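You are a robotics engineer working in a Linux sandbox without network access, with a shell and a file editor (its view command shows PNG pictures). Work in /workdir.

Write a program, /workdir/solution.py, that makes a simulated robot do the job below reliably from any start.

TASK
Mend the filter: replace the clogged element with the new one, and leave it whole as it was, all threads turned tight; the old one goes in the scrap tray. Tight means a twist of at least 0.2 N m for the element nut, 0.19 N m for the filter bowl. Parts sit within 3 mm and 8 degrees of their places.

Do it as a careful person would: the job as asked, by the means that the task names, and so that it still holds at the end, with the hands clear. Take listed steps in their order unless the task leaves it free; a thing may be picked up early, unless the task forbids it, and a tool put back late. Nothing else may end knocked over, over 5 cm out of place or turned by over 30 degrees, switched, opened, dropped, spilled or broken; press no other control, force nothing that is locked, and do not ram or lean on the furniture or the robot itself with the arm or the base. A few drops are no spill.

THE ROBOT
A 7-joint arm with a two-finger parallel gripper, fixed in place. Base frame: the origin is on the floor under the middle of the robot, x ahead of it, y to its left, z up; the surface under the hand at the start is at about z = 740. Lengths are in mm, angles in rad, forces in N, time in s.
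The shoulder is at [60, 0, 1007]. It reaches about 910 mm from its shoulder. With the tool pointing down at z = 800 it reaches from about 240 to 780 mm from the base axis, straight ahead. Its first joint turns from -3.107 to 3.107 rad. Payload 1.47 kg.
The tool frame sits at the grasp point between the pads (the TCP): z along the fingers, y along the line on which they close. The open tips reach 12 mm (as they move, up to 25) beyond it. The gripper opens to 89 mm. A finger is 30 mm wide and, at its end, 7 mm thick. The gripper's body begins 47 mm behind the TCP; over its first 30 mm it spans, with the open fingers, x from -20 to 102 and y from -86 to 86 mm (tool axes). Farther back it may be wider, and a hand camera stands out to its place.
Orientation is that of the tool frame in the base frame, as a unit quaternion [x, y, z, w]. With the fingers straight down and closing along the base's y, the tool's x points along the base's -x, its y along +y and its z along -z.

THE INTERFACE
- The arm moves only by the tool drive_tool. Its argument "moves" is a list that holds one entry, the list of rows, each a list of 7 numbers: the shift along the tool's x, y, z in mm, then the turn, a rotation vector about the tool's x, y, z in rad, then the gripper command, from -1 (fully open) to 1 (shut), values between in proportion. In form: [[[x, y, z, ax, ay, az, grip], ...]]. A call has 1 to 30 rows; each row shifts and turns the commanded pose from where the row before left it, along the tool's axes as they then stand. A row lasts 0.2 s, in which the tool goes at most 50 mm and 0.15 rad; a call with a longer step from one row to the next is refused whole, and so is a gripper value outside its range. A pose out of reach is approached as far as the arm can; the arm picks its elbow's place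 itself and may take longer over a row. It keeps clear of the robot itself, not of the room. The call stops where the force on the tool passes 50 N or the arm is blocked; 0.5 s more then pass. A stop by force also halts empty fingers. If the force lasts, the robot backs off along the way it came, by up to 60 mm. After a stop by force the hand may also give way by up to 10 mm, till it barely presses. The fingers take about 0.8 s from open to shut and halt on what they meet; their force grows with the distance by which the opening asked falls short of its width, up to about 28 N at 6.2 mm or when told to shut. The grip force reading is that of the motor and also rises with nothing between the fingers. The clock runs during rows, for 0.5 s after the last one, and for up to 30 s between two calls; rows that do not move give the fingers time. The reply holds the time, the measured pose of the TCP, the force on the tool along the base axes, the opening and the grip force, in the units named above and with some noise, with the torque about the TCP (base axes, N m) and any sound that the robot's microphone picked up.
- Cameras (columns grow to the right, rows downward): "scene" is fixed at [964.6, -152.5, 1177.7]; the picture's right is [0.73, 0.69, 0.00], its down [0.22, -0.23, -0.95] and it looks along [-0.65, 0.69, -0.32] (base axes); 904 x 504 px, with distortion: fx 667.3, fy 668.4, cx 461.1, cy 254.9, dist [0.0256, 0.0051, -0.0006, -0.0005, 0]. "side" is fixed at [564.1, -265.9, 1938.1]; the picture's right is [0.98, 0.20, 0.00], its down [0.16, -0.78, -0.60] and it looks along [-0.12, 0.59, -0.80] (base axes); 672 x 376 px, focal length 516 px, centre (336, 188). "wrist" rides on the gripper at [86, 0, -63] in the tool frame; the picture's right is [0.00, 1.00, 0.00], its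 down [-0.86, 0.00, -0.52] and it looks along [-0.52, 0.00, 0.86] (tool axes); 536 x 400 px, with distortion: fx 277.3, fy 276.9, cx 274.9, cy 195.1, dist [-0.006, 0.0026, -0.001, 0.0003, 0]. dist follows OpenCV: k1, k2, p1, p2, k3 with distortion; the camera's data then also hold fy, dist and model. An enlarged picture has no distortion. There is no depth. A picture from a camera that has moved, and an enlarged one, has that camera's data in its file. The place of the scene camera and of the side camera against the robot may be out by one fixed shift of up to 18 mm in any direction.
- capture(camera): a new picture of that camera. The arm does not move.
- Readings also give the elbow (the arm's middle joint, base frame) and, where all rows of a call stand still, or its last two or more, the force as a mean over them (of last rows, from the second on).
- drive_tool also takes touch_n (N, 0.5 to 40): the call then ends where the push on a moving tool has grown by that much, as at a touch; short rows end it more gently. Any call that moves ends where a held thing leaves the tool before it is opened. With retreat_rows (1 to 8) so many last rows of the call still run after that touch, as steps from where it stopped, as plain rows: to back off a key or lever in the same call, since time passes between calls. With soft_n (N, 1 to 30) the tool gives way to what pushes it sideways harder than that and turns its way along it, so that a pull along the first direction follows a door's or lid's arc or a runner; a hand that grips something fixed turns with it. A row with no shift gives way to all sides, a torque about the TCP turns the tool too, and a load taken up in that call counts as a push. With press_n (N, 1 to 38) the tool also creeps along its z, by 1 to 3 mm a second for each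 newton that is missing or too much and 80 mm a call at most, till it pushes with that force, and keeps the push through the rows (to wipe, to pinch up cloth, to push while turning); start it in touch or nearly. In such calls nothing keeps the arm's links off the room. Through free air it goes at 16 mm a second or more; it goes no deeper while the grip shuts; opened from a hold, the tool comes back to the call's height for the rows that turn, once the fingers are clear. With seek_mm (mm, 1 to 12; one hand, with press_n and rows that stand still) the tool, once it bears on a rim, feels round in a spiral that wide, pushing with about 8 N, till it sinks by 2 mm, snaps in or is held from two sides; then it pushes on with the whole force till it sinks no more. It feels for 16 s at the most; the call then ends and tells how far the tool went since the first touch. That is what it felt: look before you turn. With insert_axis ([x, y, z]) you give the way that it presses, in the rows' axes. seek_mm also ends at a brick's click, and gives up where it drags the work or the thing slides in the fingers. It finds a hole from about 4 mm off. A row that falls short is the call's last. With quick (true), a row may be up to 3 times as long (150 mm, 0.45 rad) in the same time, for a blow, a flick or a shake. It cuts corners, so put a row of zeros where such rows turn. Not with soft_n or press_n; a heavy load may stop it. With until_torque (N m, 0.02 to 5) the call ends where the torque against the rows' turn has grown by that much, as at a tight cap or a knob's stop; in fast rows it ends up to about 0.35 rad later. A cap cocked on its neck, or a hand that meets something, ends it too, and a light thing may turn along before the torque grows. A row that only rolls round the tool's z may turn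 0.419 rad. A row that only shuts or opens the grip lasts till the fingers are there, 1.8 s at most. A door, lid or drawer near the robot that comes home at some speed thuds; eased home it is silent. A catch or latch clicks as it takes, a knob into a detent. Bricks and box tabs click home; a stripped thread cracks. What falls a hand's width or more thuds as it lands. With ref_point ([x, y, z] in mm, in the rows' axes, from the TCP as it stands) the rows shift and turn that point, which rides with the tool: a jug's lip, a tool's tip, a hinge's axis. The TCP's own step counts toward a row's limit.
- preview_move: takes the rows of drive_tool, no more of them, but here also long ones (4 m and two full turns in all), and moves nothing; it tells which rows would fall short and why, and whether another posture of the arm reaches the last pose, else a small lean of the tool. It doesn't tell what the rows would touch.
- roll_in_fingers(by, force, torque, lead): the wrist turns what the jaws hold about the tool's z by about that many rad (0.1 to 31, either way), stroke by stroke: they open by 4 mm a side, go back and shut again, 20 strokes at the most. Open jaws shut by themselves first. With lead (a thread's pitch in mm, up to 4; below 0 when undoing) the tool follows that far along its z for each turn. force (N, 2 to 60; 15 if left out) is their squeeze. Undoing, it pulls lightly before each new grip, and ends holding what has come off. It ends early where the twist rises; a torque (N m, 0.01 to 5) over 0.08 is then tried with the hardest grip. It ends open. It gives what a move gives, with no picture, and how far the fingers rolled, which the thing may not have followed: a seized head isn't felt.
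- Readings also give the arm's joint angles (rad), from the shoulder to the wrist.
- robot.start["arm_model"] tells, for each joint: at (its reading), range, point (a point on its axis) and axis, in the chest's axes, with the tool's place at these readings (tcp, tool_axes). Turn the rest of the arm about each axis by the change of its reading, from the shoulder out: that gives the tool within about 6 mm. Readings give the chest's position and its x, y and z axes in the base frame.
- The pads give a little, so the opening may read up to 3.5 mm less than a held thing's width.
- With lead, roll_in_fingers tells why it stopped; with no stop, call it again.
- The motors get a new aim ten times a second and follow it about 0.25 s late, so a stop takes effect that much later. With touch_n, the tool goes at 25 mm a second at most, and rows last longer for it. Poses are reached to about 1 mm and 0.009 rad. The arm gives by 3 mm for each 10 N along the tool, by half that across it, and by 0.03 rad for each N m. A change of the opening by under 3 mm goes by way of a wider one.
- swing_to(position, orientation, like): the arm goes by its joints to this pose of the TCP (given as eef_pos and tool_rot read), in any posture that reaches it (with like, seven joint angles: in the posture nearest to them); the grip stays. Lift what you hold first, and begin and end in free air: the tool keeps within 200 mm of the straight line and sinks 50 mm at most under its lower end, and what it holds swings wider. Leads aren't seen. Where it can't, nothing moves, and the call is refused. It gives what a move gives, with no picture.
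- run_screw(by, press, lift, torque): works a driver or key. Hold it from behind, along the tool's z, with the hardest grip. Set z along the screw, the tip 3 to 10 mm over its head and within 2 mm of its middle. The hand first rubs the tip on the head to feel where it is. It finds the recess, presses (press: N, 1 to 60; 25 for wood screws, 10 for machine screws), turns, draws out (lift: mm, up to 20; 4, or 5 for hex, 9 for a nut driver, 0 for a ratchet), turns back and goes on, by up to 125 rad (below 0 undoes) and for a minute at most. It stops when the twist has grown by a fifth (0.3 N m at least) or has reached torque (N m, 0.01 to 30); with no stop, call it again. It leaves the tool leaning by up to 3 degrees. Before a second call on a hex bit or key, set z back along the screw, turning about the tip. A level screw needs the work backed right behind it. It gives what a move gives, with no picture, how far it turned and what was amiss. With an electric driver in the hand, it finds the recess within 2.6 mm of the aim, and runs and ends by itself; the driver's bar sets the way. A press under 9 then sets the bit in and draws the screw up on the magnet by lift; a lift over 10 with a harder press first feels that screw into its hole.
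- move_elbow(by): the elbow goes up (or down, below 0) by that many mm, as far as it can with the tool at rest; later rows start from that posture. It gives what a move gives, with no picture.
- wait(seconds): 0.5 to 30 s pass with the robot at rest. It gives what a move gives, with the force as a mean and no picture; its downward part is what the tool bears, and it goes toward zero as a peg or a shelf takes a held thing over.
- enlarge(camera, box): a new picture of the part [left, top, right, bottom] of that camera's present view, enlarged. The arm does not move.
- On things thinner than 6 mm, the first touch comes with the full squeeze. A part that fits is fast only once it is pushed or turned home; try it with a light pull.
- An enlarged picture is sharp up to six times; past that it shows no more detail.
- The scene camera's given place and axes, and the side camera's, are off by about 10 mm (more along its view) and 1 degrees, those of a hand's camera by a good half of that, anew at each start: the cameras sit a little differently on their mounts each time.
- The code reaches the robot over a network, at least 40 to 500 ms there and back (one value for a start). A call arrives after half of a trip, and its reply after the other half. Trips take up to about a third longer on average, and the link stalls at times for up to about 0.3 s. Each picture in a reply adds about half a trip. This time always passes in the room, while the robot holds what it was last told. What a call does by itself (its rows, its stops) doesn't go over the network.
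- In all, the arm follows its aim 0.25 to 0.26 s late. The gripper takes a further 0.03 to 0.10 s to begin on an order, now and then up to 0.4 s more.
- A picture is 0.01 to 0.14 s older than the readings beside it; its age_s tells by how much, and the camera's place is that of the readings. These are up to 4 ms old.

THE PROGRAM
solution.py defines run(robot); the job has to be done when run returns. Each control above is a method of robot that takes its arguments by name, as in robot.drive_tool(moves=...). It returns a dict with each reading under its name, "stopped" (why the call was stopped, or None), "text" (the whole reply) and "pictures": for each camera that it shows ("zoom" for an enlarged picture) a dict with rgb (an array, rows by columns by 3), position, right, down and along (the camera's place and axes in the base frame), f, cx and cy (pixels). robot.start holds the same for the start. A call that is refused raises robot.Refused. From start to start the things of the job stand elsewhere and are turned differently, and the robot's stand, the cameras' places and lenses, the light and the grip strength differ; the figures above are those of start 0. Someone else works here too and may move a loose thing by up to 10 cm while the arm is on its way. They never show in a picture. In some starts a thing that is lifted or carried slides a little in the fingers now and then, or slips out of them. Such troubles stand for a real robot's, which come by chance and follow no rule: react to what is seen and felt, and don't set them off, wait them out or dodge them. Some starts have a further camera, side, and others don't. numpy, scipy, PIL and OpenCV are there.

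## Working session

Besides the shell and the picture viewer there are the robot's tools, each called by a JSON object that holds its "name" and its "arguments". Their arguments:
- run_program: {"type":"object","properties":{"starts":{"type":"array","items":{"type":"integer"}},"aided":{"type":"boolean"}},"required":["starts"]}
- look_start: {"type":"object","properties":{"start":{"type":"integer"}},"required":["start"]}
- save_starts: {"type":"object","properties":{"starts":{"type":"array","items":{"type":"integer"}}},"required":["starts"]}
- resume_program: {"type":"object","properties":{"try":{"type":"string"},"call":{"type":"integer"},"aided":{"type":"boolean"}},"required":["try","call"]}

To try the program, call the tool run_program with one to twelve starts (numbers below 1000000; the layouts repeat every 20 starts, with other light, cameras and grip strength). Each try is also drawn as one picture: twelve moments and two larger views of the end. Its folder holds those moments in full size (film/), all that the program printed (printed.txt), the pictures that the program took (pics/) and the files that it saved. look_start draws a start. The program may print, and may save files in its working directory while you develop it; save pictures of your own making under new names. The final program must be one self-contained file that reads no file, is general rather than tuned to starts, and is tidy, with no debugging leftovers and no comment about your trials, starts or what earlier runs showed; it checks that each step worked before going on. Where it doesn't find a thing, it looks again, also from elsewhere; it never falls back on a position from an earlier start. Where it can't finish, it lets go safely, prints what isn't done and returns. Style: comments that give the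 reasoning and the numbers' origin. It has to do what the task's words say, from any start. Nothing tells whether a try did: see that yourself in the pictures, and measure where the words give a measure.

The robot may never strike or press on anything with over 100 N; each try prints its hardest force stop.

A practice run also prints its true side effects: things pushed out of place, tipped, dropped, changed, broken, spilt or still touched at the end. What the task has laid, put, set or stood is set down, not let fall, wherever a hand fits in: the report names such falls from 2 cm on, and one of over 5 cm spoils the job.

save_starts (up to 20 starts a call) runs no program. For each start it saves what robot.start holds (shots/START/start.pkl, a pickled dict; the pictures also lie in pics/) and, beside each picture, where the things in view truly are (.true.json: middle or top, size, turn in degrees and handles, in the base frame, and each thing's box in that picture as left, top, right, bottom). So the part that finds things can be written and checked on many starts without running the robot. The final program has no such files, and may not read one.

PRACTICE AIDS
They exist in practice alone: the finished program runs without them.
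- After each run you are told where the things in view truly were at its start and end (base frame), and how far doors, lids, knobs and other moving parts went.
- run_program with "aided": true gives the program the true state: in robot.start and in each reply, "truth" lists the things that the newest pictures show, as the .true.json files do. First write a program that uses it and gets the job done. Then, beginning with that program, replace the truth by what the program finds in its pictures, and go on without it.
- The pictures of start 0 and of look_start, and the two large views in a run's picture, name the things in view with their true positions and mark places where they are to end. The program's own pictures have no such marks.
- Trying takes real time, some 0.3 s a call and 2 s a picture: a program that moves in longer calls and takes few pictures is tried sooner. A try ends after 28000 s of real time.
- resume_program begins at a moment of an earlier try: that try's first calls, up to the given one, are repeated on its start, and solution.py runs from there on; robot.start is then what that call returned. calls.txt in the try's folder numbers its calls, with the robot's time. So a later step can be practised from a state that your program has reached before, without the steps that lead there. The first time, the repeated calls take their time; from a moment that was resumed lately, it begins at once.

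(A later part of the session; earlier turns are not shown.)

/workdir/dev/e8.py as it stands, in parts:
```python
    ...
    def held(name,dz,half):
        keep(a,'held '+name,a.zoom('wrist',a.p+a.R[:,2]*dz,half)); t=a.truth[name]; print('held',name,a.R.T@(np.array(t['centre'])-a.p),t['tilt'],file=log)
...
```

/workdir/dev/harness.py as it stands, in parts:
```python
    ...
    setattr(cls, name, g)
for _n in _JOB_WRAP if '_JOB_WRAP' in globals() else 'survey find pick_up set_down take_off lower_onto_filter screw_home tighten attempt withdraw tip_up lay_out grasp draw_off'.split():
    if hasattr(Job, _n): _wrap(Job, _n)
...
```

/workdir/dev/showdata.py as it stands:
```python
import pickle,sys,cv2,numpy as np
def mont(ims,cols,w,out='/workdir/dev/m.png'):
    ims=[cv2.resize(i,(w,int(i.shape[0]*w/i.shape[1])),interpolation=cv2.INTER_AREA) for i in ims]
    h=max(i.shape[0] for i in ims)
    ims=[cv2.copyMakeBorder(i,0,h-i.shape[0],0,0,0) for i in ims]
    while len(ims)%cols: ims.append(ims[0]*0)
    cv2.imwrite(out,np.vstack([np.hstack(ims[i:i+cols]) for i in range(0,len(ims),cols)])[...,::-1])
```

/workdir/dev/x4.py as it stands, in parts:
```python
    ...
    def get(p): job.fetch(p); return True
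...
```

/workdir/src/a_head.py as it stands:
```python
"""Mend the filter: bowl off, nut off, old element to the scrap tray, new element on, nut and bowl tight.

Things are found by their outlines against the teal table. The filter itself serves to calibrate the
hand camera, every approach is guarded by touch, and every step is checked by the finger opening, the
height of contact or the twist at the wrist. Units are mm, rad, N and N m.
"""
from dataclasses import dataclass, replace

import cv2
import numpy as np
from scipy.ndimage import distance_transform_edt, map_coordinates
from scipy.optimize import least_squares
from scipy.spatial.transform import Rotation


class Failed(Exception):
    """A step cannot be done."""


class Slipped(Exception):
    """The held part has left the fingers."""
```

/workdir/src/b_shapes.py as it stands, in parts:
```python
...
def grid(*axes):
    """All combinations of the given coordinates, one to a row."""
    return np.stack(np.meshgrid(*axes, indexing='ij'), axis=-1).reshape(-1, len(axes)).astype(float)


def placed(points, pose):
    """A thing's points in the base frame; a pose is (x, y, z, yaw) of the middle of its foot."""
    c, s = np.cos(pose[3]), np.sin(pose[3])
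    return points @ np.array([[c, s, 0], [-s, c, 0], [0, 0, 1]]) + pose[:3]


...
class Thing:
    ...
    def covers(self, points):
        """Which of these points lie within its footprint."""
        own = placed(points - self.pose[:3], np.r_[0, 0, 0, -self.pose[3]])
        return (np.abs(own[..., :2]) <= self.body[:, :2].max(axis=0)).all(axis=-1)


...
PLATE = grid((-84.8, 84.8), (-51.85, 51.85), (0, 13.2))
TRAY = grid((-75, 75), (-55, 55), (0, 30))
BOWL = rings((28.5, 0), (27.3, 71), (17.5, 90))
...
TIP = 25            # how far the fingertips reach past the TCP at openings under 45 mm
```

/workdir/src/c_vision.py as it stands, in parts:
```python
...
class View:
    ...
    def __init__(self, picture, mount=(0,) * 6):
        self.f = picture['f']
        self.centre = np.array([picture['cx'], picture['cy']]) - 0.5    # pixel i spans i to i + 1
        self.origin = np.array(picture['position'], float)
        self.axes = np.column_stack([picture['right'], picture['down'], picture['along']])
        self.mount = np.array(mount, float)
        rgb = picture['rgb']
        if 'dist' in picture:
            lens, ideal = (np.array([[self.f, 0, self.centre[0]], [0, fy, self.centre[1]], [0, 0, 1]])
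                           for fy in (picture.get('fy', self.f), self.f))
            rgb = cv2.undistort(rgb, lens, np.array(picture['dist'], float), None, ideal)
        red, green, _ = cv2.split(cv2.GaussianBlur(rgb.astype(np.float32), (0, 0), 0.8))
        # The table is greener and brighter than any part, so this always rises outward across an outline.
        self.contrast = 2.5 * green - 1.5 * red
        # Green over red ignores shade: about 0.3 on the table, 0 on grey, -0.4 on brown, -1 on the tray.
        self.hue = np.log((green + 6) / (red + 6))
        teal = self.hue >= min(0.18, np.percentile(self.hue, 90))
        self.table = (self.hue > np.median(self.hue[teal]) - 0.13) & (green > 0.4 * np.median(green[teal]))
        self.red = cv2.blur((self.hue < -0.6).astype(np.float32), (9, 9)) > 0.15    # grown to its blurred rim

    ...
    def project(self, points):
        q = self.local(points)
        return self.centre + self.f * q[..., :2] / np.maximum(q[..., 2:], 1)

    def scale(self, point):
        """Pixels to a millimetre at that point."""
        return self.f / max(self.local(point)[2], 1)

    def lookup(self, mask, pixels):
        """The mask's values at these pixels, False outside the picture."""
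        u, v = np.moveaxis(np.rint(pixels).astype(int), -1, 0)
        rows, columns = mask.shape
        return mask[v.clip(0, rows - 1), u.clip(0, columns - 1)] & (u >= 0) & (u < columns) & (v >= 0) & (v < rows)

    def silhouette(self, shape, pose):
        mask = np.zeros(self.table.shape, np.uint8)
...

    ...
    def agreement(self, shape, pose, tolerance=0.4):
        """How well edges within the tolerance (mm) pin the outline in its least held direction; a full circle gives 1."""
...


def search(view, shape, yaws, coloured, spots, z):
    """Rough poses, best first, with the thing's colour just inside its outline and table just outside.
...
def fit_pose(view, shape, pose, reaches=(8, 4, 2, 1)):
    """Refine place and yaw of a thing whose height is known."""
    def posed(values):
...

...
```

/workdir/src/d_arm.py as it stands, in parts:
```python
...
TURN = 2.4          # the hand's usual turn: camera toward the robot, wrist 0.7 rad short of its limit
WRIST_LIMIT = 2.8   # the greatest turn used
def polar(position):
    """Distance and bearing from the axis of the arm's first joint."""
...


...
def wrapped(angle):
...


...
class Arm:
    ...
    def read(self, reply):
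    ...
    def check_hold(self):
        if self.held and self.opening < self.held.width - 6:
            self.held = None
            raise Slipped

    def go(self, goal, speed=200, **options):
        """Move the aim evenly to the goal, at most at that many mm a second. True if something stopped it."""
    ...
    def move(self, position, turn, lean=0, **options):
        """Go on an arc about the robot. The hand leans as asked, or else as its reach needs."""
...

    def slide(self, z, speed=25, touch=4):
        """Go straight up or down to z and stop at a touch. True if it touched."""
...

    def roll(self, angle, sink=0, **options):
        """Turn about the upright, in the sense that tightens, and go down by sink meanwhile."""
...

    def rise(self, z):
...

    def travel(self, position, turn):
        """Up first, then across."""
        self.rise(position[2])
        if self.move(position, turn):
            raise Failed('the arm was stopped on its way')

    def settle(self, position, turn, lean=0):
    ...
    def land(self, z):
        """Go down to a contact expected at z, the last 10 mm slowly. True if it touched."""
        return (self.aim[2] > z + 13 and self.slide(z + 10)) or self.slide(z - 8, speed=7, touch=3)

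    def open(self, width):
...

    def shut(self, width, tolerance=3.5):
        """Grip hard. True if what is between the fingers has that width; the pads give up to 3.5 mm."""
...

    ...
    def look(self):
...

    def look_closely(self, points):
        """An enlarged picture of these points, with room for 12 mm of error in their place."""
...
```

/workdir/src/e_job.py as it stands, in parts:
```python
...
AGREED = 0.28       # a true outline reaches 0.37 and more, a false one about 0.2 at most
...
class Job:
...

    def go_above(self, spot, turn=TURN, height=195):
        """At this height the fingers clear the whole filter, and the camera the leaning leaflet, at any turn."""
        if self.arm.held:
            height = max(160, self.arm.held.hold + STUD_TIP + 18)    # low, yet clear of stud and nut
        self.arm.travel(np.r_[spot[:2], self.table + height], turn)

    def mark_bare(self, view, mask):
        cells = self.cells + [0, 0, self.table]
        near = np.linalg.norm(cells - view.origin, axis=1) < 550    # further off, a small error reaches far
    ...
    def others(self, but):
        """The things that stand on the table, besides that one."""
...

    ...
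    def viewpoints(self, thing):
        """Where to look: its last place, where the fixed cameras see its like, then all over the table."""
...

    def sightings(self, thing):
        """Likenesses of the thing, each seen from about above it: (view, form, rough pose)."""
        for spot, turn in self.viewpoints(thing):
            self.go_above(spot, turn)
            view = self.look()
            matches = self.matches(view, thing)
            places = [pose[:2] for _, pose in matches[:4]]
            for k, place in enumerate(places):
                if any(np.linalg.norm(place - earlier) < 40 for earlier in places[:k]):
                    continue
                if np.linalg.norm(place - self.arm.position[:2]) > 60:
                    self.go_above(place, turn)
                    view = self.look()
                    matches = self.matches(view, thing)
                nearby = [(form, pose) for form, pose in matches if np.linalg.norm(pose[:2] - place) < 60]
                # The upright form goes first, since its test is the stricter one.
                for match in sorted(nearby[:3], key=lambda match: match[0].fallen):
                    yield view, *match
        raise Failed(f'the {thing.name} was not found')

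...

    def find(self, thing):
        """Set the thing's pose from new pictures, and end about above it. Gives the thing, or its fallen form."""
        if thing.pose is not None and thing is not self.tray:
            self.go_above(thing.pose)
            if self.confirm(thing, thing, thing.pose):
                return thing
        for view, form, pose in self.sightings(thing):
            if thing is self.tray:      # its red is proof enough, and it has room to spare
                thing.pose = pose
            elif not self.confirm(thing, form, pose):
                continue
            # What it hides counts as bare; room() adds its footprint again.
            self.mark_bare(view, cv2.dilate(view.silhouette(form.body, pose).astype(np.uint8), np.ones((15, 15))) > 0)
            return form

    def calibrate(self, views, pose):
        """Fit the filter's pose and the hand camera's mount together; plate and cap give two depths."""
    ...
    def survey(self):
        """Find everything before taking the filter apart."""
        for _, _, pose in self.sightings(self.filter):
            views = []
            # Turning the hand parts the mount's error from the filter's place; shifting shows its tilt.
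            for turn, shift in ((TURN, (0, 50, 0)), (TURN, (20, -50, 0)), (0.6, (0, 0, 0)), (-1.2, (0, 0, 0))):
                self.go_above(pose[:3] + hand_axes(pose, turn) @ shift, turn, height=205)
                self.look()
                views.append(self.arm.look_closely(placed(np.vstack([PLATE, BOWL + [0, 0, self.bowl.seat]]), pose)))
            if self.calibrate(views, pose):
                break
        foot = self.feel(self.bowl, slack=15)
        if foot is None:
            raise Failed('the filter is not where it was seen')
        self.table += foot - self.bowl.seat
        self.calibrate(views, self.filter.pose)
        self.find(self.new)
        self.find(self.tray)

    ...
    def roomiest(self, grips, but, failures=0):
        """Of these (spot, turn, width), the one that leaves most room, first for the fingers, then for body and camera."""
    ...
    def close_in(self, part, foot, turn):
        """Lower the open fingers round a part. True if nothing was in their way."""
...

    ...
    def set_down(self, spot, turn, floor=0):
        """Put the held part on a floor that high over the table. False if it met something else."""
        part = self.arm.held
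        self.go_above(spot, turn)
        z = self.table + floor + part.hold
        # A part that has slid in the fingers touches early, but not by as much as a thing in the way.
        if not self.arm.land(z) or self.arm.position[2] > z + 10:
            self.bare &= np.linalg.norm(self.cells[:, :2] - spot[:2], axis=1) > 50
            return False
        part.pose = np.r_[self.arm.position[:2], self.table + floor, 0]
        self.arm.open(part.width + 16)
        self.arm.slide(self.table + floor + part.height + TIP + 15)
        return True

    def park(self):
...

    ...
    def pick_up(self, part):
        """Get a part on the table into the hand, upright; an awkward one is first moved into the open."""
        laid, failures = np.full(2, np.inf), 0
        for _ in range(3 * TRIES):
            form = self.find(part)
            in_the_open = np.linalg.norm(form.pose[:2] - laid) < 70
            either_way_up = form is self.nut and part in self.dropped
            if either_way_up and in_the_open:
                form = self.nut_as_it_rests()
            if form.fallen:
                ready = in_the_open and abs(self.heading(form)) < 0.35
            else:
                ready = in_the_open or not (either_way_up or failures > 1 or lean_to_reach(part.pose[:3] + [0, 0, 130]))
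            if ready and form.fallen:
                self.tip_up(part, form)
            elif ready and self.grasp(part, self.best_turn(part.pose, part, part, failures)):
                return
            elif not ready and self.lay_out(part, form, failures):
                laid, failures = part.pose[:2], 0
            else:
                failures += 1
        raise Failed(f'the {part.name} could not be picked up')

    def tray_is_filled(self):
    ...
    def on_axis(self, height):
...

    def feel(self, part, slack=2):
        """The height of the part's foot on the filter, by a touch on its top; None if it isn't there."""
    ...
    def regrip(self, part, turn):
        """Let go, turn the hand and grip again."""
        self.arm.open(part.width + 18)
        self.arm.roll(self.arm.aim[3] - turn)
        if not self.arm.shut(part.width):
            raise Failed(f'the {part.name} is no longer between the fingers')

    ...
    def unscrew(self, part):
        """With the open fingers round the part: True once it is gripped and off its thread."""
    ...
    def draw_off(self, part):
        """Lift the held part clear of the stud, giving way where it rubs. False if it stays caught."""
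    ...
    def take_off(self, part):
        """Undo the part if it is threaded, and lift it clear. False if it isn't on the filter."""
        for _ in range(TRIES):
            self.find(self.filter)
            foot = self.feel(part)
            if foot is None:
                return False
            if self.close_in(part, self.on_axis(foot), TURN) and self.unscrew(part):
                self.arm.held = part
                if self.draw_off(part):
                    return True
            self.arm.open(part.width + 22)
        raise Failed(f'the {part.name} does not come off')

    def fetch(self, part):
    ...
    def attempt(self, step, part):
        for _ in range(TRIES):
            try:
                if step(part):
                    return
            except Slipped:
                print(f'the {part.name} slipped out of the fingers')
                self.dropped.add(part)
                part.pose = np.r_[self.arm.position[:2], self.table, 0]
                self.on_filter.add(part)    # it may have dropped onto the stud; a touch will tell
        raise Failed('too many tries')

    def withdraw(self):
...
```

```bash
cd /workdir; for s in 30 33; do echo == $s; awk '/DROPPED/{n++} n==3' runs/019_start$s/log.txt | cut -c1-260 | tail -32; done; echo == 32;  awk '/DROPPED/{n++} n==3' runs/019_start32/log.txt | cut -c1-260 | head -30
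```

```text
== 30
 887.4    pick_up(element nut)
 887.4      find(element nut)
 890.6        agreement 0.16 #34
 892.9        matches(view, element nut) -> [[element nut/L,[662.8  322.   739.9    2.62]],[element nut,[672.4 317.2 739.9   0. ]],[element nut,[605.2 482.8 739.9   0. ]],[element nut,[607.6 554.8 739.9   0. ]]] 
 898.5        matches(view, element nut) -> [[element nut/L,[778.   254.8  739.9    1.57]],[element nut/L,[794.8  317.2  739.9    1.05]],[element nut,[782.8 250.  739.9   0. ]],[element nut,[802.  317.2 739.9   0. ]]] 
 902.9        matches(view, element nut) -> [[element nut/L,[655.6  319.6  739.9    1.57]],[element nut,[658.  317.2 739.9   0. ]]] 
 906.5        matches(view, element nut) -> [] 
 906.5        matches(view, element nut) -> [[element nut/L,[634.   358.   739.9    0.79]],[element nut,[646.  418.  739.9   0. ]],[element nut/L,[521.2  638.8  739.9    0.26]],[element nut,[634.  367.6 739.9   0. ]]] 
 918.9        matches(view, element nut) -> [[element nut,[775.6 362.8 739.9   0. ]],[element nut,[761.2 293.2 739.9   0. ]],[element nut/L,[768.4  362.8  739.9    1.83]],[element nut/L,[756.4  295.6  739.9    0.79]]] 
 923.6        matches(view, element nut) -> [] 
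 926.4        matches(view, element nut) -> [] 
 926.4        matches(view, element nut) -> [[element nut/L,[259.6  703.6  739.9    0.26]],[element nut,[262.  710.8 739.9   0. ]],[element nut/L,[329.2  778.   739.9    2.36]],[element nut/L,[792.4  348.4  739.9    2.36]]] 
 946.7        matches(view, element nut) -> [[element nut,[343.6 770.8 739.9   0. ]]] 
 951.3        matches(view, element nut) -> [] 
 962.1        matches(view, element nut) -> [[element nut,[322.  511.6 739.9   0. ]],[element nut/L,[326.8  511.6  739.9    1.05]],[element nut/L,[348.4  574.   739.9    2.36]],[element nut,[346.  576.4 739.9   0. ]]] 
 972.9        matches(view, element nut) -> [[element nut,[190.  564.4 739.9   0. ]],[element nut/L,[192.4  497.2  739.9    1.31]],[element nut/L,[197.2  562.   739.9    2.88]],[element nut,[182.8 497.2 739.9   0. ]]] 
 983.4        matches(view, element nut) -> [[element nut/L,[218.8  559.6  739.9    1.31]],[element nut,[218.8 626.8 739.9   0. ]],[element nut/L,[223.6  626.8  739.9    2.88]],[element nut,[211.6 559.6 739.9   0. ]]] 
 998.2        matches(view, element nut) -> [[element nut/L,[492.4  418.   739.9    2.09]],[element nut,[497.2 418.  739.9   0. ]],[element nut/L,[744.4  458.8  739.9    1.57]],[element nut/L,[557.2  324.4  739.9    1.31]]] 
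1005.4        matches(view, element nut) -> [[element nut/L,[660.4  326.8  739.9    2.88]],[element nut/L,[624.4 384.4 739.9   0. ]],[element nut,[626.8 451.6 739.9   0. ]],[element nut/L,[622.  451.6 739.9   0. ]]] 
1012.0        matches(view, element nut) -> [] 
1015.7        matches(view, element nut) -> [[element nut/L,[677.2  269.2  739.9    0.79]],[element nut,[682.  266.8 739.9   0. ]],[element nut/L,[689.2  334.   739.9    1.31]],[element nut/L,[725.2  226.   739.9    1.05]]] 
1023.3        matches(view, element nut) -> [[element nut/L,[238.   571.6  739.9    2.09]],[element nut,[283.6 521.2 739.9   0. ]],[element nut,[242.8 578.8 739.9   0. ]],[element nut/L,[278.8  518.8  739.9    2.36]]] 
1031.6        matches(view, element nut) -> [[element nut/L,[430.   600.4  739.9    1.83]],[element nut/L,[614.8  511.6  739.9    0.52]],[element nut,[434.8 605.2 739.9   0. ]],[element nut,[619.6 521.2 739.9   0. ]]] 
1037.8        matches(view, element nut) -> [[element nut,[694.  317.2 739.9   0. ]],[element nut/L,[677.2  322.   739.9    2.09]],[element nut,[396.4 605.2 739.9   0. ]],[element nut/L,[389.2  602.8  739.9    0.26]]] 
1046.2        matches(view, element nut) -> [[element nut/L,[-62.   653.2  739.9    2.88]],[element nut/L,[ 58.   595.6  739.9    2.36]],[element nut,[ 14.8 578.8 739.9   0. ]],[element nut/L,[355.6  600.4  739.9    1.83]]] 
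1055.3        !! drive_tool stopped in row 7: the force on the tool passed its limit at 50 N (the readings are from after the stop); the commanded pose is now the measured one ['stops so far: 1, the hardest at 50 N']
1057.3        !! drive_tool None ['stops so far: 1, the hardest at 50 N']
1057.3      find raised Failed('the arm was stopped on its way')
1057.3    pick_up raised Failed('the arm was stopped on its way')
1057.3  attempt raised Failed('the arm was stopped on its way')
1057.3  withdraw()
1059.1    !! drive_tool None ['stops so far: 1, the hardest at 50 N']
== 33
1076.5      find(element nut)
1079.1        agreement 0.03 #45
1080.5        matches(view, element nut) -> [[element nut/L,[607.6  254.8  739.8    1.57]],[element nut/L,[614.8  312.4  739.8    1.31]],[element nut,[617.2 252.4 739.8   0. ]],[element nut,[622.  314.8 739.8   0. ]]] 
1086.2        matches(view, element nut) -> [[element nut/L,[725.2  192.4  739.8    1.05]],[element nut/L,[742.   250.   739.8    1.31]],[element nut,[730.  190.  739.8   0. ]],[element nut,[749.2 250.  739.8   0. ]]] 
1086.2        matches(view, element nut) -> [[element nut/L,[442.   365.2  739.8    0.52]],[element nut,[422.8 382.  739.8   0. ]],[element nut/L,[266.8  427.6  739.8    2.09]],[element nut/L,[245.2  734.8  739.8    2.62]]] 
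1119.3        matches(view, element nut) -> [[element nut/L,[571.6  403.6  739.8    2.09]],[element nut,[578.8 406.  739.8   0. ]],[element nut/L,[619.6  434.8  739.8    1.83]],[element nut,[528.4 470.8 739.8   0. ]]] 
1126.2        matches(view, element nut) -> [[element nut/L,[701.2  370.   739.8    1.57]],[element nut/L,[703.6  430.   739.8    1.31]],[element nut,[706.  370.  739.8   0. ]],[element nut,[710.8 432.4 739.8   0. ]]] 
1126.2        stands_out(view, element nut, element nut/L, [566.47 373.46 739.8    1.29]) -> True 
1126.2      find -> element nut/L pose [566.47 373.46 739.8    1.29] err [101.47  86.46] true z 781.0 tilt 180
1126.2      lay_out(element nut, element nut/L, 0)
1126.2        roomiest([[[566.47 373.46 739.8 ],0.65,26.60],[[567.31 376.34 739.8 ],0.65,26.60],[[565.63 370.58 739.8 ],0.65,26.60],[[566.47 373.46 739.8 ],-2.49,26.60]], element nut, 0) -> [[567.31 376.34 739.8 ],0.65,26.60] 
1140.8        settle([567.31 376.34 801.4 ], 0.65) -> False p [568.2 375.3 836.9] aimz 836.9 M -0.01 turn 0.65 tilt [0.39 2.8 ] op 48.7 F [-0.29, -0.11, 0.37]
1140.8      lay_out -> False 
1140.8      find(element nut)
1146.0        agreement 0.11 #46
1147.3        matches(view, element nut) -> [[element nut,[701.2 281.2 739.8   0. ]],[element nut/L,[696.4  283.6  739.8    1.83]],[element nut/L,[710.8  446.8  739.8    1.31]],[element nut,[718.  449.2 739.8   0. ]]] 
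1153.1        matches(view, element nut) -> [[element nut,[816.4 161.2 739.8   0. ]],[element nut/L,[811.6  163.6  739.8    2.62]],[element nut/L,[845.2  115.6  739.8    0.79]]] 
1157.3        matches(view, element nut) -> [] 
1157.3        matches(view, element nut) -> [[element nut/L,[271.6  422.8  739.8    2.09]],[element nut,[427.6 377.2 739.8   0. ]],[element nut/L,[444.4  362.8  739.8    0.26]],[element nut/L,[245.2  734.8  739.8    2.62]]] 
1185.7        matches(view, element nut) -> [[element nut,[374.8 559.6 739.8   0. ]],[element nut,[434.8 401.2 739.8   0. ]],[element nut/L,[370.   557.2  739.8    0.52]],[element nut/L,[430.  401.2 739.8   0. ]]] 
1192.9        matches(view, element nut) -> [[element nut,[535.6 533.2 739.8   0. ]],[element nut/L,[530.8 533.2 739.8   0. ]],[element nut,[482.8 696.4 739.8   0. ]],[element nut/L,[478.   691.6  739.8    0.26]]] 
1198.2        matches(view, element nut) -> [[element nut,[569.2 504.4 739.8   0. ]],[element nut/L,[564.4  502.   739.8    0.26]],[element nut,[530.8 466.  739.8   0. ]],[element nut/L,[475.6  598.   739.8    2.88]]] 
1198.2        matches(view, element nut) -> [[element nut/L,[ 38.8  626.8  739.8    2.09]],[element nut/L,[240.4 514.  739.8   0. ]],[element nut/L,[317.2  499.6  739.8    0.79]],[element nut,[ 31.6 634.  739.8   0. ]]] 
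1227.5        matches(view, element nut) -> [[element nut/L,[185.2  677.2  739.8    1.83]],[element nut,[190.  679.6 739.8   0. ]],[element nut/L,[ 60.4  787.6  739.8    1.05]],[element nut,[ 62.8 792.4 739.8   0. ]]] 
1234.3        matches(view, element nut) -> [[element nut/L,[338.8  698.8  739.8    2.09]],[element nut,[346.  701.2 739.8   0. ]],[element nut,[300.4 528.4 739.8   0. ]],[element nut/L,[401.2  701.2  739.8    1.83]]] 
1239.7        !! drive_tool stopped in row 6: the force on the tool passed its limit at 50 N (the readings are from after the stop); the commanded pose is now the measured one ['stops so far: 1, the hardest at 50 N']
1240.7        !! drive_tool None ['stops so far: 1, the hardest at 50 N']
1240.7      find raised Failed('the arm was stopped on its way')
1240.7    pick_up raised Failed('the arm was stopped on its way')
1240.7  attempt raised Failed('the arm was stopped on its way')
1240.7  withdraw()
1242.0    !! drive_tool None ['stops so far: 1, the hardest at 50 N']
== 32
 629.3  DROPPED {'name': 'filter bowl', 'centre': [456.0, 415.0, 844.0], 'size': [58.0, 57.0, 90.0], 'yaw': -8.0, 'tilt': 52, 'foot_top_z': [793.0, 895.0]}
 629.3  attempt(get, filter bowl)
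 629.3    take_off(filter bowl)
 629.3      find(filter)
 631.3        agreement 0.50 #37
 631.3      find -> filter pose [420.65 417.38 739.8    1.74] err [-0.35 -0.62] true z 787.0 tilt 0
 635.7        settle([420.65 417.38 908.8 ], 2.40) -> True p [420.5 417.5 908.9] aimz 908.8 M 0.02 turn 2.40 tilt [ 2.23 -3.88] op 13.6 F [0.2, 0.0, -0.8]
 641.0        slide(884.80) -> True p [420.8 417.5 887.3] aimz 887.3 M -0.01 turn 2.40 tilt [ 2.11 -1.88] op 13.6 F [-0.21, -0.35, 0.1]
 642.9        slide(908.80) -> False p [420.6 417.4 908.3] aimz 908.8 M 0.01 turn 2.40 tilt [ 2.11 -1.88] op 13.6 F [-0.1, -0.5, 0.0]
 642.9      feel(filter bowl) -> 32.50 
 646.7      settle([420.65 417.38 897.3 ], 2.40) -> True p [420.7 417.3 897.7] aimz 897.3 M 0.01 turn 2.40 tilt [ 2.11 -1.88] op 55.9 F [-0.8, 0.1, -0.3]
 648.5      slide(873.30) -> False p [421.1 417.4 872.3] aimz 873.3 M 0.02 turn 2.40 tilt [ 2.23 -3.88] op 55.9 F [0.0, 0.3, -0.7]
 654.6        shut(34) -> False p [420.2 417.7 872.6] aimz 873.3 M 0.01 turn -2.40 tilt [1.35 4.26] op 0.0 F [-0.01, 0.1, 0.17]
 654.6      stroke raised Failed('the filter bowl is no longer between the fingers')
 654.6    take_off raised Failed('the filter bowl is no longer between the fingers')
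 654.6  attempt raised Failed('the filter bowl is no longer between the fingers')
 654.6  withdraw()
```

```bash
cd /workdir; cat > dev/t7.py <<'E'
import glob,re,numpy as np,ast
for d in sorted(glob.glob('runs/0*')):
    try: L=open(d+'/log.txt').read().split('\n')
    except: continue
    part=None; fp=None; ctx=[]
    for i,l in enumerate(L):
        m=re.search(r'attempt\((\w+), (.*)\)',l)
        if m: part=m.group(2); step=m.group(1)
        m=re.search(r'find -> filter pose \[(.*?)\]',l) or re.search(r'calibrate.*pose \[(.*?)\]',l)
        if m: fp=np.array(m.group(1).split(),float)
        m=re.search(r'SLIP at (\[.*\])',l)
        if m: at=np.array(ast.literal_eval(m.group(1)))
        if 'AFTER SLIP' in l:
            T=ast.literal_eval(l[l.index('{'):]); t=T.get(part)
            c,s=np.cos(fp[3]),np.sin(fp[3]); own=lambda p:(np.array([[c,s],[-s,c]])@(np.array(p[:2])-fp[:2])).round()
            print(d[5:],step,part,'at',own(at),round(at[2]-740),'->',t and (own(t[0]),t[0][2]-740,t[1]), L[i+1][7:].strip()[:20], L[i+2][7:].strip()[:20])
E
python dev/t7.py; ls runs | cut -c1-3 | uniq -c
```

```text
018_start33 remove element nut at [-136.  -12.] 160 -> (array([-99., -43.]), 7.0, 180) set_down raised Slip pick_up(element nut)
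018_start35 fit_on filter bowl at [  2. -37.] 214 -> (array([  17., -212.]), 28.0, 92) find raised Slipped( lower_onto_filter ra
018_start39 remove filter bowl at [-1.  0.] 206 -> (array([ 1., -0.]), 85.0, 0) slide raised Slipped draw_off raised Slip
019_start33 get element nut at [-192.  -53.] 70 -> (array([-188.,  -30.]), 7.0, 180) slide raised Slipped tip_up raised Slippe
019_start35 get element nut at [-158. -115.] 155 -> (array([-228.,  -94.]), 7.0, 0) set_down raised Slip lay_out raised Slipp
019_start35 get element nut at [-227.  -93.] 162 -> (array([-201., -131.]), 7.0, 180) set_down raised Slip lay_out raised Slipp
019_start35 get element nut at [-296.  -96.] 95 -> (array([-276.,  -44.]), 13.0, 90) slide raised Slipped tip_up raised Slippe
019_start35 get element nut at [-280.  -34.] 120 -> (array([-283.,  -44.]), 7.0, 0) slide raised Slipped set_down raised Slip
      1 002
      1 003
      1 004
      1 005
      1 006
      6 007
      2 008
      1 009
      1 010
      3 011
      3 012
      4 013
      4 014
      6 015
      4 016
      9 017
     12 018
     10 019
```

```bash
cd /workdir; ls shots | head -30; ls shots/0 shots/0/pics; cat > dev/t8.py <<'E'
import json,glob,numpy as np
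for k in range(20):
    T={}
    for f in glob.glob(f'shots/{k}/pics/*.true.json'):
        j=json.load(open(f)); j=j if isinstance(j,list) else j.get('things',j)
        for t in j:
            if 'centre' in t or t['name'] not in T: T[t['name']]=t
    if k==0: print({n:{a:b for a,b in t.items() if a!='box'} for n,t in T.items()})
    F=T['filter head']; a=np.radians(F['yaw']); c,s=np.cos(a),np.sin(a)
    own=lambda p:(np.array([[c,s],[-s,c]])@(np.array(p[:2])-F['centre'][:2])).round()
    print(k,F['centre'][:2],F['yaw'],{n:(own(t.get('centre',t.get('top'))).tolist(), round(t.get('yaw',0)-F['yaw'])) for n,t in T.items() if 'filter' not in n and 'nut' not in n and 'clogged' not in n})
E
python dev/t8.py
```

```text
0
1
10
11
12
13
14
15
16
17
18
19
2
3
4
5
6
7
8
9
shots/0:
pics
start.pkl

shots/0/pics:
000_scene.json
000_scene.png
000_scene.true.json
000_side.json
000_side.png
000_side.true.json
000_wrist.json
000_wrist.png
000_wrist.true.json
{'filter head': {'name': 'filter head', 'centre': [307.0, 389.0, 787.0], 'size': [170.0, 104.0, 94.0], 'yaw': -11.0, 'tilt': 0, 'foot_top_z': [740.0, 834.0]}, 'new element': {'name': 'new element', 'centre': [578.0, 382.0, 759.0], 'size': [30.0, 30.0, 38.0], 'yaw': 43.0, 'tilt': 0, 'foot_top_z': [740.0, 778.0]}, 'element nut': {'name': 'element nut', 'centre': [307.0, 389.0, 829.0], 'size': [27.0, 26.0, 15.0], 'yaw': -11.0, 'tilt': 0, 'foot_top_z': [822.0, 837.0]}, 'filter bowl': {'name': 'filter bowl', 'centre': [307.0, 389.0, 819.0], 'size': [58.0, 57.0, 90.0], 'yaw': -11.0, 'tilt': 0, 'foot_top_z': [774.0, 864.0]}, 'clogged element': {'name': 'clogged element', 'centre': [307.0, 389.0, 803.0], 'size': [30.0, 30.0, 38.0], 'yaw': -11.0, 'tilt': 0, 'foot_top_z': [784.0, 822.0]}, 'scrap tray': {'name': 'scrap tray', 'centre': [240.0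, 648.0, 755.0], 'size': [150.0, 110.0, 30.0], 'yaw': -45.0, 'tilt': 0, 'foot_top_z': [740.0, 770.0]}}
0 [307.0, 389.0] -11.0 {'new element': ([267.0, 45.0], 54), 'scrap tray': ([-115.0, 241.0], -34)}
1 [396.0, 366.0] -92.0 {'new element': ([3.0, 238.0], 108), 'scrap tray': ([-276.0, -166.0], 47)}
2 [363.0, 590.0] 3.0 {'new element': ([112.0, -98.0], -23), 'scrap tray': ([-187.0, 139.0], -48)}
3 [466.0, 45.0] -71.0 {'new element': ([173.0, -4.0], -81), 'scrap tray': ([-147.0, 169.0], -19)}
4 [418.0, -68.0] -83.0 {'new element': ([225.0, 179.0], -22), 'scrap tray': ([-285.0, 196.0], -7)}
5 [366.0, 501.0] -34.0 {'new element': ([160.0, -63.0], -142), 'scrap tray': ([-178.0, 101.0], -11)}
6 [567.0, -2.0] -90.0 {'new element': ([-193.0, -192.0], 136), 'scrap tray': ([-341.0, -39.0], 0)}
7 [330.0, 429.0] -36.0 {'new element': ([131.0, 165.0], 133), 'scrap tray': ([-194.0, 174.0], -9)}
8 [602.0, -203.0] -86.0 {'new element': ([-154.0, -71.0], 248), 'scrap tray': ([-546.0, -36.0], -4)}
9 [421.0, 322.0] -1.0 {'new element': ([98.0, -114.0], -78)}
10 [490.0, 518.0] 0.0 {'new element': ([153.0, -184.0], -60), 'scrap tray': ([-144.0, 166.0], -45)}
11 [525.0, 388.0] -24.0 {'new element': ([122.0, -97.0], 178), 'scrap tray': ([-273.0, 87.0], -21)}
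12 [421.0, 418.0] -81.0 {'new element': ([223.0, 106.0], 173), 'scrap tray': ([-215.0, -114.0], 36)}
13 [425.0, 290.0] -54.0 {'new element': ([-85.0, 168.0], 120), 'scrap tray': ([-349.0, 69.0], 9)}
14 [414.0, 400.0] -126.0 {'new element': ([-33.0, 161.0], 137), 'scrap tray': ([-148.0, -279.0], 81)}
15 [437.0, 40.0] -94.0 {'new element': ([171.0, 80.0], 133), 'scrap tray': ([-354.0, 66.0], 4)}
16 [423.0, 575.0] -17.0 {'new element': ([151.0, -123.0], 131), 'scrap tray': ([-217.0, 84.0], -28)}
17 [581.0, 37.0] -80.0 {'new element': ([174.0, -51.0], 185), 'scrap tray': ([-249.0, 41.0], -10)}
18 [587.0, 137.0] -18.0 {'new element': ([-14.0, -239.0], 137), 'scrap tray': ([-71.0, 189.0], -72)}
19 [601.0, -72.0] -54.0 {'new element': ([-66.0, -131.0], 95), 'scrap tray': ([-265.0, 164.0], -36)}
```

```bash
cd /workdir; python - <<'E'
import sys,glob,cv2; sys.path.insert(0,'dev')
from showdata import mont
mont([cv2.imread(f'shots/{k}/pics/000_scene.png')[...,::-1] for k in range(20)],5,400)
E
```

```text
(no output)
```

View /workdir/dev/m.png

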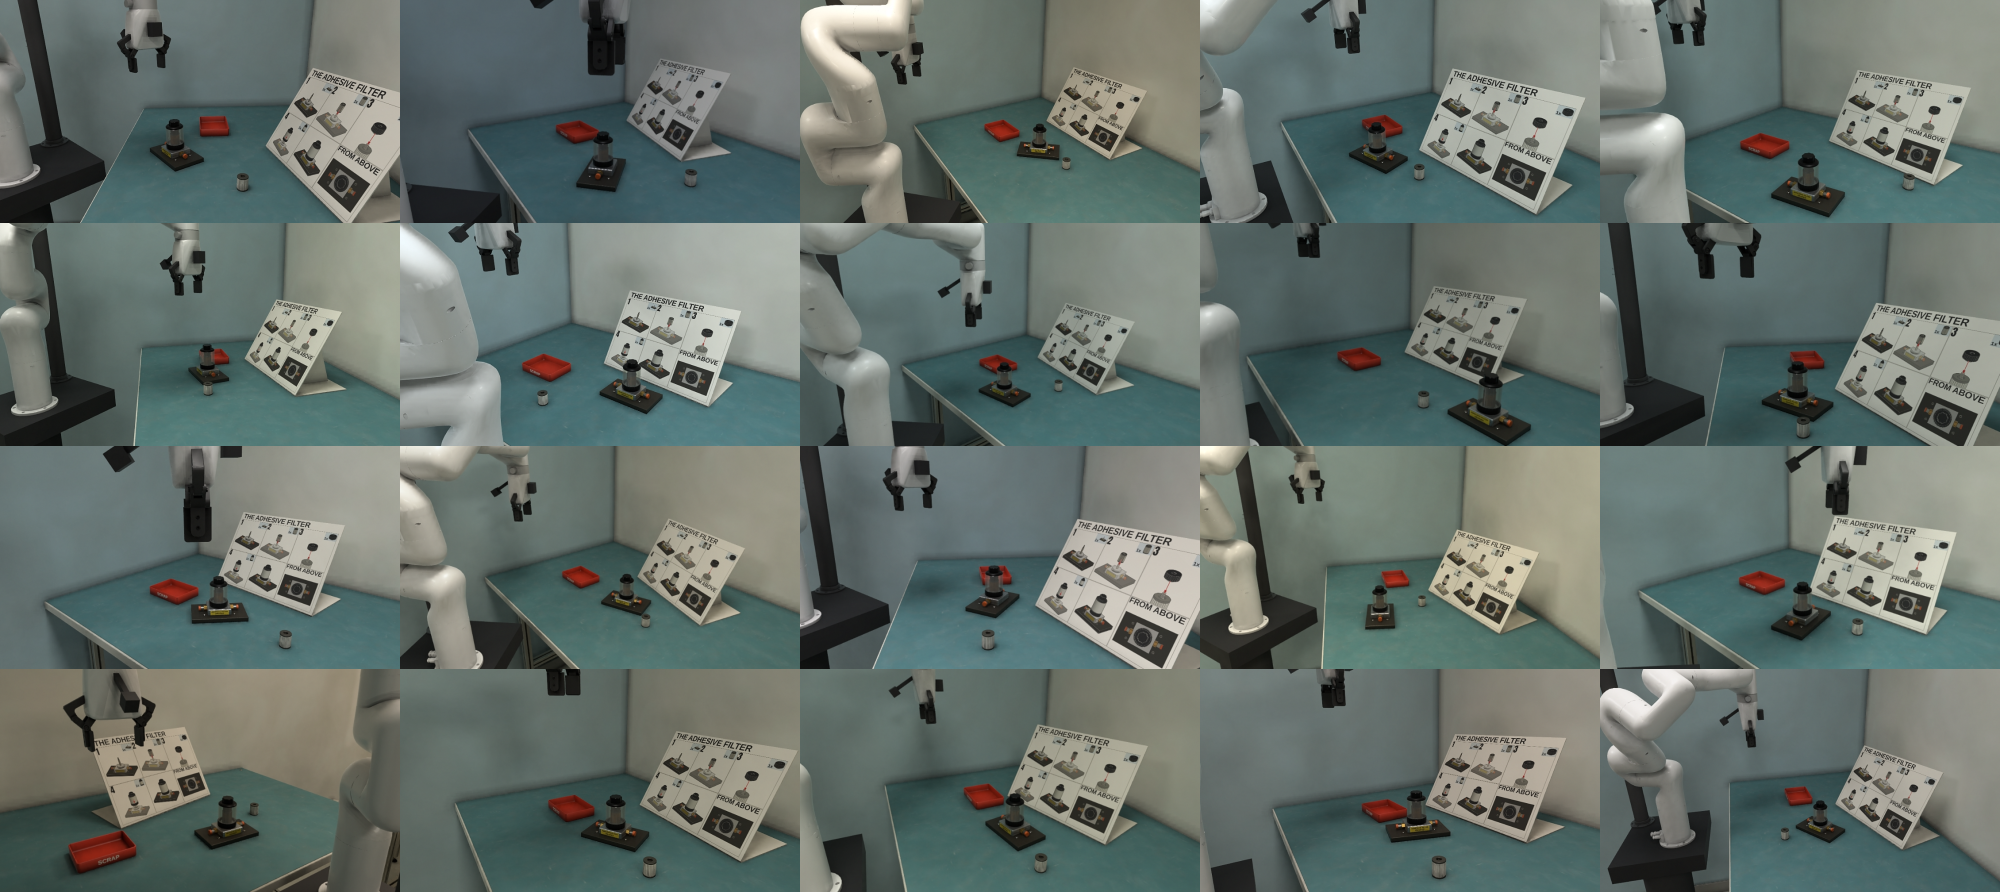

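```bash
cd /workdir; cp -r src src_019; python - <<'E'
import re
def sub(f,a,b):
    s=open(f).read(); assert s.count(a)==1,(f,a,s.count(a)); open(f,'w').write(s.replace(a,b))
A,B,C,D,E=('src/'+x for x in ('a_head.py','b_shapes.py','c_vision.py','d_arm.py','e_job.py'))
sub(A,'from dataclasses import','from contextlib import suppress\nfrom dataclasses import')
sub(A,'''class Slipped(''','''class Blocked(Failed):
    """Something is in the hand's way."""


class Lost(Failed):
    """A thing is nowhere on the table that it can be had from."""


class Slipped(''')
sub(C,"red, green, _ = cv2.split","red, green, self.blue = cv2.split")
sub(D,'''    def travel(self, position, turn):
        """Up first, then across."""
        self.rise(position[2])
        if self.move(position, turn):
            raise Failed('the arm was stopped on its way')
''','''    def travel(self, position, turn, **options):
        """Up first, then across, more gently with a load; and back again if something is in the way."""
        self.rise(position[2])
        start = self.aim
        if self.move(position, turn, speed=100 if self.held else 200, **options):
            self.go(start)
            raise Blocked('the arm was stopped on its way')
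''')
sub(D,"self.slide(z - 8, speed=7, touch=3)","self.slide(z - 15, speed=7, touch=3)")
sub(E,"def go_above(self, spot, turn=TURN, height=195):","def go_above(self, spot, turn=TURN, height=195, **options):")
sub(E,"self.table + height], turn)","self.table + height], turn, **options)")
s=open(E).read()
a=s.index('    def sightings('); b=s.index('    def find(self')
s=s[:a]+'''    def scan(self, thing, spot, turn):
        """The view from above a spot and the matches in it. The spot may be a wall's, so the empty hand feels its way."""
        with suppress(Blocked):
            self.go_above(spot, turn, **({} if self.arm.held else {'touch_n': 6}))
        view = self.look()
        return view, self.matches(view, thing)

    def worth_a_visit(self, thing, place):
        """A wall's foot or the table's edge looks much like a small part, but has table on one side only."""
        distance = np.linalg.norm(self.cells[:, :2] - place, axis=1)
        return (not isinstance(thing, Part) or self.is_over(place)
                or self.bare[(distance > 50) & (distance < 90)].mean() > 0.58)

    def is_over(self, place):
        return np.linalg.norm(place[:2] - self.arm.position[:2]) < 60

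    def sightings(self, thing):
        """Likenesses of the thing, each seen from about above it: (view, form, rough pose)."""
        for spot, turn in self.viewpoints(thing):
            view, matches = self.scan(thing, spot, turn)
            places = [pose[:2] for _, pose in matches if self.worth_a_visit(thing, pose[:2])][:4]
            for k, place in enumerate(places):
                if any(np.linalg.norm(place - earlier) < 40 for earlier in places[:k]):
                    continue
                if not self.is_over(place):
                    view, matches = self.scan(thing, place, turn)
                nearby = [(form, pose) for form, pose in matches
                          if np.linalg.norm(pose[:2] - place) < 60 and self.is_over(place)]
                # The upright form goes first, since its test is the stricter one.
                for match in sorted(nearby[:3], key=lambda match: match[0].fallen):
                    yield view, *match
        raise Lost(f'the {thing.name} was not found')

    def stands_out(self, view, thing, form, pose):
        """True if this form hides the table, while the table shows round it."""
        gap = distance_transform_edt(~view.silhouette(form.body, pose)) / view.scale(pose[:3])
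        known = np.any([view.silhouette(other.body, other.pose) for other in self.others(thing)], axis=0)
        ring = (gap > 4) & (gap < 12) & ~known      # closer in there is its shadow
        pixels = view.project(self.cells + [0, 0, self.table])
        inside, ring, known, table, red = (view.lookup(mask, pixels)
                                           for mask in (gap == 0, ring, known, view.table, view.red))
        # Where it hides what was free table, it has come there since, perhaps up against something.
        free = self.free(thing)
        if (inside & free).sum() > 0.6 * inside.sum():
            ring &= free
        # At a corner of something larger, the table shows on two thirds of the way round at most.
        return ((inside & (table | known | red & (thing is not self.old))).sum() < 0.35 * inside.sum()
                and (ring & table).sum() > 0.8 * ring.sum())

    def confirm(self, thing, form, pose):
        """Take the thing's exact pose from a close look, if that shows this form of it there."""
        view = self.arm.look_closely(placed(form.body, pose))
        if form.fallen:     # pleats and glass have no crisp edge, so the border of the table's colour serves
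            view.contrast = cv2.GaussianBlur(100 * view.table.astype(np.float32), (0, 0), 2)
            pose = fit_pose(view, form.rim, pose, (8, 5, 3))
            shown = self.stands_out(view, thing, form, pose)
        else:
            pose = fit_pose(view, form.rim, pose)
            # A free upright part reaches 0.57 and more, a fallen one 0.42; the hand hides some of the plate.
            shown = view.agreement(form.rim, pose) > (AGREED if thing is self.filter else 0.48)
        if shown and thing is self.old:
            # The new one stands about too. Its pleats have over 0.5 of the table's blue, clogged ones under 0.35.
            top = form.body[form.body[:, 2] > form.height - 0.1]
            pleats = view.silhouette(form.body, pose) & ~view.silhouette(top, pose)
            shown = np.median(view.blue[pleats]) < 0.44 * np.median(view.blue[view.table])
        if shown:
            thing.pose = form.pose = pose
        return shown

'''+s[b:]
open(E,'w').write(s)
sub(E,'''        self.calibrate(views, self.filter.pose)
''','''        self.calibrate(views, self.filter.pose)
        self.bare |= self.filter.covers(self.cells)
''')
sub(E,'''        # A part that has slid in the fingers touches early, but not by as much as a thing in the way.
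        if not self.arm.land(z) or self.arm.position[2] > z + 10:''','''        # A part that has slid or swung in the fingers touches early, but not as early as on the tray's rim.
        if not self.arm.land(z) or self.arm.position[2] > z + 22:''')
sub(E,'''        raise Failed(f'the {part.name} could not be picked up')
''','''        raise Lost(f'the {part.name} could not be picked up')

    def wipe(self, yaw, lane, block, plate):
        """Draw the fingertips outward over the filter's head, then over its plate. True if they came down on something.

        They push what lies ahead of them, and drag what lies under them with about 5 N.
        """
        stations = placed(grid((39, block + 17.5, plate + 22), (lane,), (0,)), np.r_[self.filter.pose[:3], yaw])
        ways = [(stations[2], turn, 0) for turn in wrapped(yaw - polar(stations[2])[1] + np.array([0, np.pi]))
                if abs(turn) < WRIST_LIMIT]
        turns = self.roomiest(ways, None)[1] + polar(stations[2])[1] - polar(stations)[1]
        self.go_above(stations[0], turns[0])
        self.arm.open(12)
        found = False
        for level, station, turn in zip((37.5, 20), stations[1:], turns[1:]):   # just over head, and over the screws
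            if self.arm.slide(self.table + level + TIP, touch=3):
                found = True
                self.arm.roll(0, sink=1.5)
            self.arm.move(np.r_[station[:2], self.arm.aim[2]], turn, touch_n=10)
        self.arm.slide(self.table + 195)
        return found

    def clear_filter(self):
        """A grey part hardly shows on the grey filter, and no grip fits there; so all sides are wiped, by feel."""
        self.find(self.filter)
        for quarter in range(4):
            block, plate = (HEAD[:, quarter % 2].max(), PLATE[:, quarter % 2].max())
            for lane in (-25, 25):      # between the pipe fitting and the head's corner
                for _ in range(3):
                    if not self.wipe(self.filter.pose[3] + quarter * np.pi / 2, lane, block, plate):
                        break
''')
sub(B,'TRAY = grid(','HEAD = grid((-36, 36), (-34, 34), (13.2, 34))\nTRAY = grid(')
sub(E,'''            if self.close_in(part, self.on_axis(foot), TURN) and self.unscrew(part):
                self.arm.held = part
                if self.draw_off(part):
                    return True
            self.arm.open(part.width + 22)
        raise Failed(f'the {part.name} does not come off')
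''','''            if self.close_in(part, self.on_axis(foot), TURN) and self.arm.shut(part.width) and self.unscrew(part):
                self.arm.held = part
                if self.draw_off(part):
                    return True
            self.arm.open(part.width + 22)
        if part in self.dropped:    # what was felt may be the part hanging askew
            return False
        raise Failed(f'the {part.name} does not come off')
''')
sub(E,'''            raise Failed(f'the {part.name} is no longer between the fingers')''','''            raise Slipped''')
sub(E,'''            except Slipped:
                print(f'the {part.name} slipped out of the fingers')
                self.dropped.add(part)
                part.pose = np.r_[self.arm.position[:2], self.table, 0]
                self.on_filter.add(part)    # it may have dropped onto the stud; a touch will tell
        raise Failed('too many tries')
''','''                continue
            except Slipped:
                print(f'the {part.name} slipped out of the fingers')
                self.dropped.add(part)
                part.pose = np.r_[self.arm.position[:2], self.table, 0]
            except Lost:
                if self.arm.held or part not in self.dropped:
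                    raise
                self.clear_filter()
                part.pose = self.filter.pose
            self.on_filter.add(part)    # it may have dropped onto the stud; a touch will tell
        raise Failed('too many tries')
''')
sub(E,'''        if self.arm.held:
            try:
                self.park()
            except (Failed, Slipped):
                pass
        self.arm.rise''','''        with suppress(Failed, Slipped):
            if self.arm.held:
                self.park()
        with suppress(Slipped):
            if self.arm.held:
                self.arm.slide(self.table + self.arm.held.hold)     # onto whatever is below
        self.arm.open(self.arm.opening + 16)
        self.arm.rise''')
E
sed -i 's/tip_up lay_out grasp draw_off/tip_up lay_out grasp draw_off wipe clear_filter reseat/' dev/harness.py
for s in 30 32 33 36 38; do echo == $s; grep -n DROPPED runs/019_start$s/log.txt | tail -1 | cut -c1-200; done; head -5 runs/019_start38/calls.txt; grep -n "1254\|1253" runs/019_start38/calls.txt; cat dev/x3.py | head -30
```

```text
== 30
257: 863.6  DROPPED {'name': 'element nut', 'centre': [543.0, 551.0, 767.0], 'size': [27.0, 26.0, 15.0], 'yaw': -121.0, 'tilt': 90, 'foot_top_z': [750.0, 784.0]}
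== 32
233: 629.3  DROPPED {'name': 'filter bowl', 'centre': [456.0, 415.0, 844.0], 'size': [58.0, 57.0, 90.0], 'yaw': -8.0, 'tilt': 52, 'foot_top_z': [793.0, 895.0]}
== 33
350:1058.1  DROPPED {'name': 'element nut', 'centre': [465.0, 287.0, 781.0], 'size': [27.0, 26.0, 15.0], 'yaw': -120.0, 'tilt': 180, 'foot_top_z': [774.0, 789.0]}
== 36
269: 792.3  DROPPED {'name': 'new element', 'centre': [507.0, 570.0, 769.0], 'size': [30.0, 30.0, 38.0], 'yaw': -108.0, 'tilt': 89, 'foot_top_z': [750.0, 787.0]}
== 38
392:1254.7  DROPPED {'name': 'element nut', 'centre': [646.0, 90.0, 761.0], 'size': [27.0, 26.0, 15.0], 'yaw': -20.0, 'tilt': 0, 'foot_top_z': [754.0, 769.0]}
1 0.3 s capture
2 12.7 s drive_tool
3 12.9 s capture
4 16.9 s drive_tool
5 18.1 s drive_tool
512:512 1254.7 s wait
513:513 1254.9 s capture

import os
def _experiment(robot):
    # practice: let parts go during a carry, then recover them
    job = Job(robot); arm = job.arm; T = _S['truth']
    k = int(os.getcwd().split('start')[-1]); rng = np.random.default_rng(k)
    job.survey()
    part = [job.new, job.bowl, job.nut][k % 3]
    if part is job.nut: job.attempt(job.remove, job.bowl)
    for n in range(4):
        job.fetch(part)
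        spot = job.free_spot(part); turn = rng.uniform(-2, 2)
        arm.travel(np.r_[spot[:2], job.table + part.hold + (110 if n % 2 else 70)], turn)
        lean = rng.uniform(0.5, 1.0) if part is not job.nut or n % 2 else 1.45
        if abs(turn) > 0.6: arm.move(np.r_[spot[:2], arm.aim[2]], rng.uniform(-0.6, 0.6))
        arm.move(np.r_[spot[:2], arm.aim[2]], arm.aim[3], lean)
        if lean > 1.4: arm.slide(job.table + 60)
        arm.open(part.width + 30); arm.rise(job.table + 200); arm.move(np.r_[spot[:2], arm.aim[2]], arm.aim[3])
        part.pose = np.r_[arm.position[:2], job.table, 0]
        robot.capture(camera='wrist'); _log('DROPPED', T.get(part.name))
    job.fetch(part)
    if part is job.new:
        job.find(job.tray); _log('EMPTY'); job.tray_is_filled()
        arm.move(np.r_[job.tray.pose[:2], job.table + 90], 0); arm.open(60); arm.rise(job.table + 200); job.tray_is_filled()
    else:
        job.attempt(job.fit_on, part)
    job.withdraw()
```

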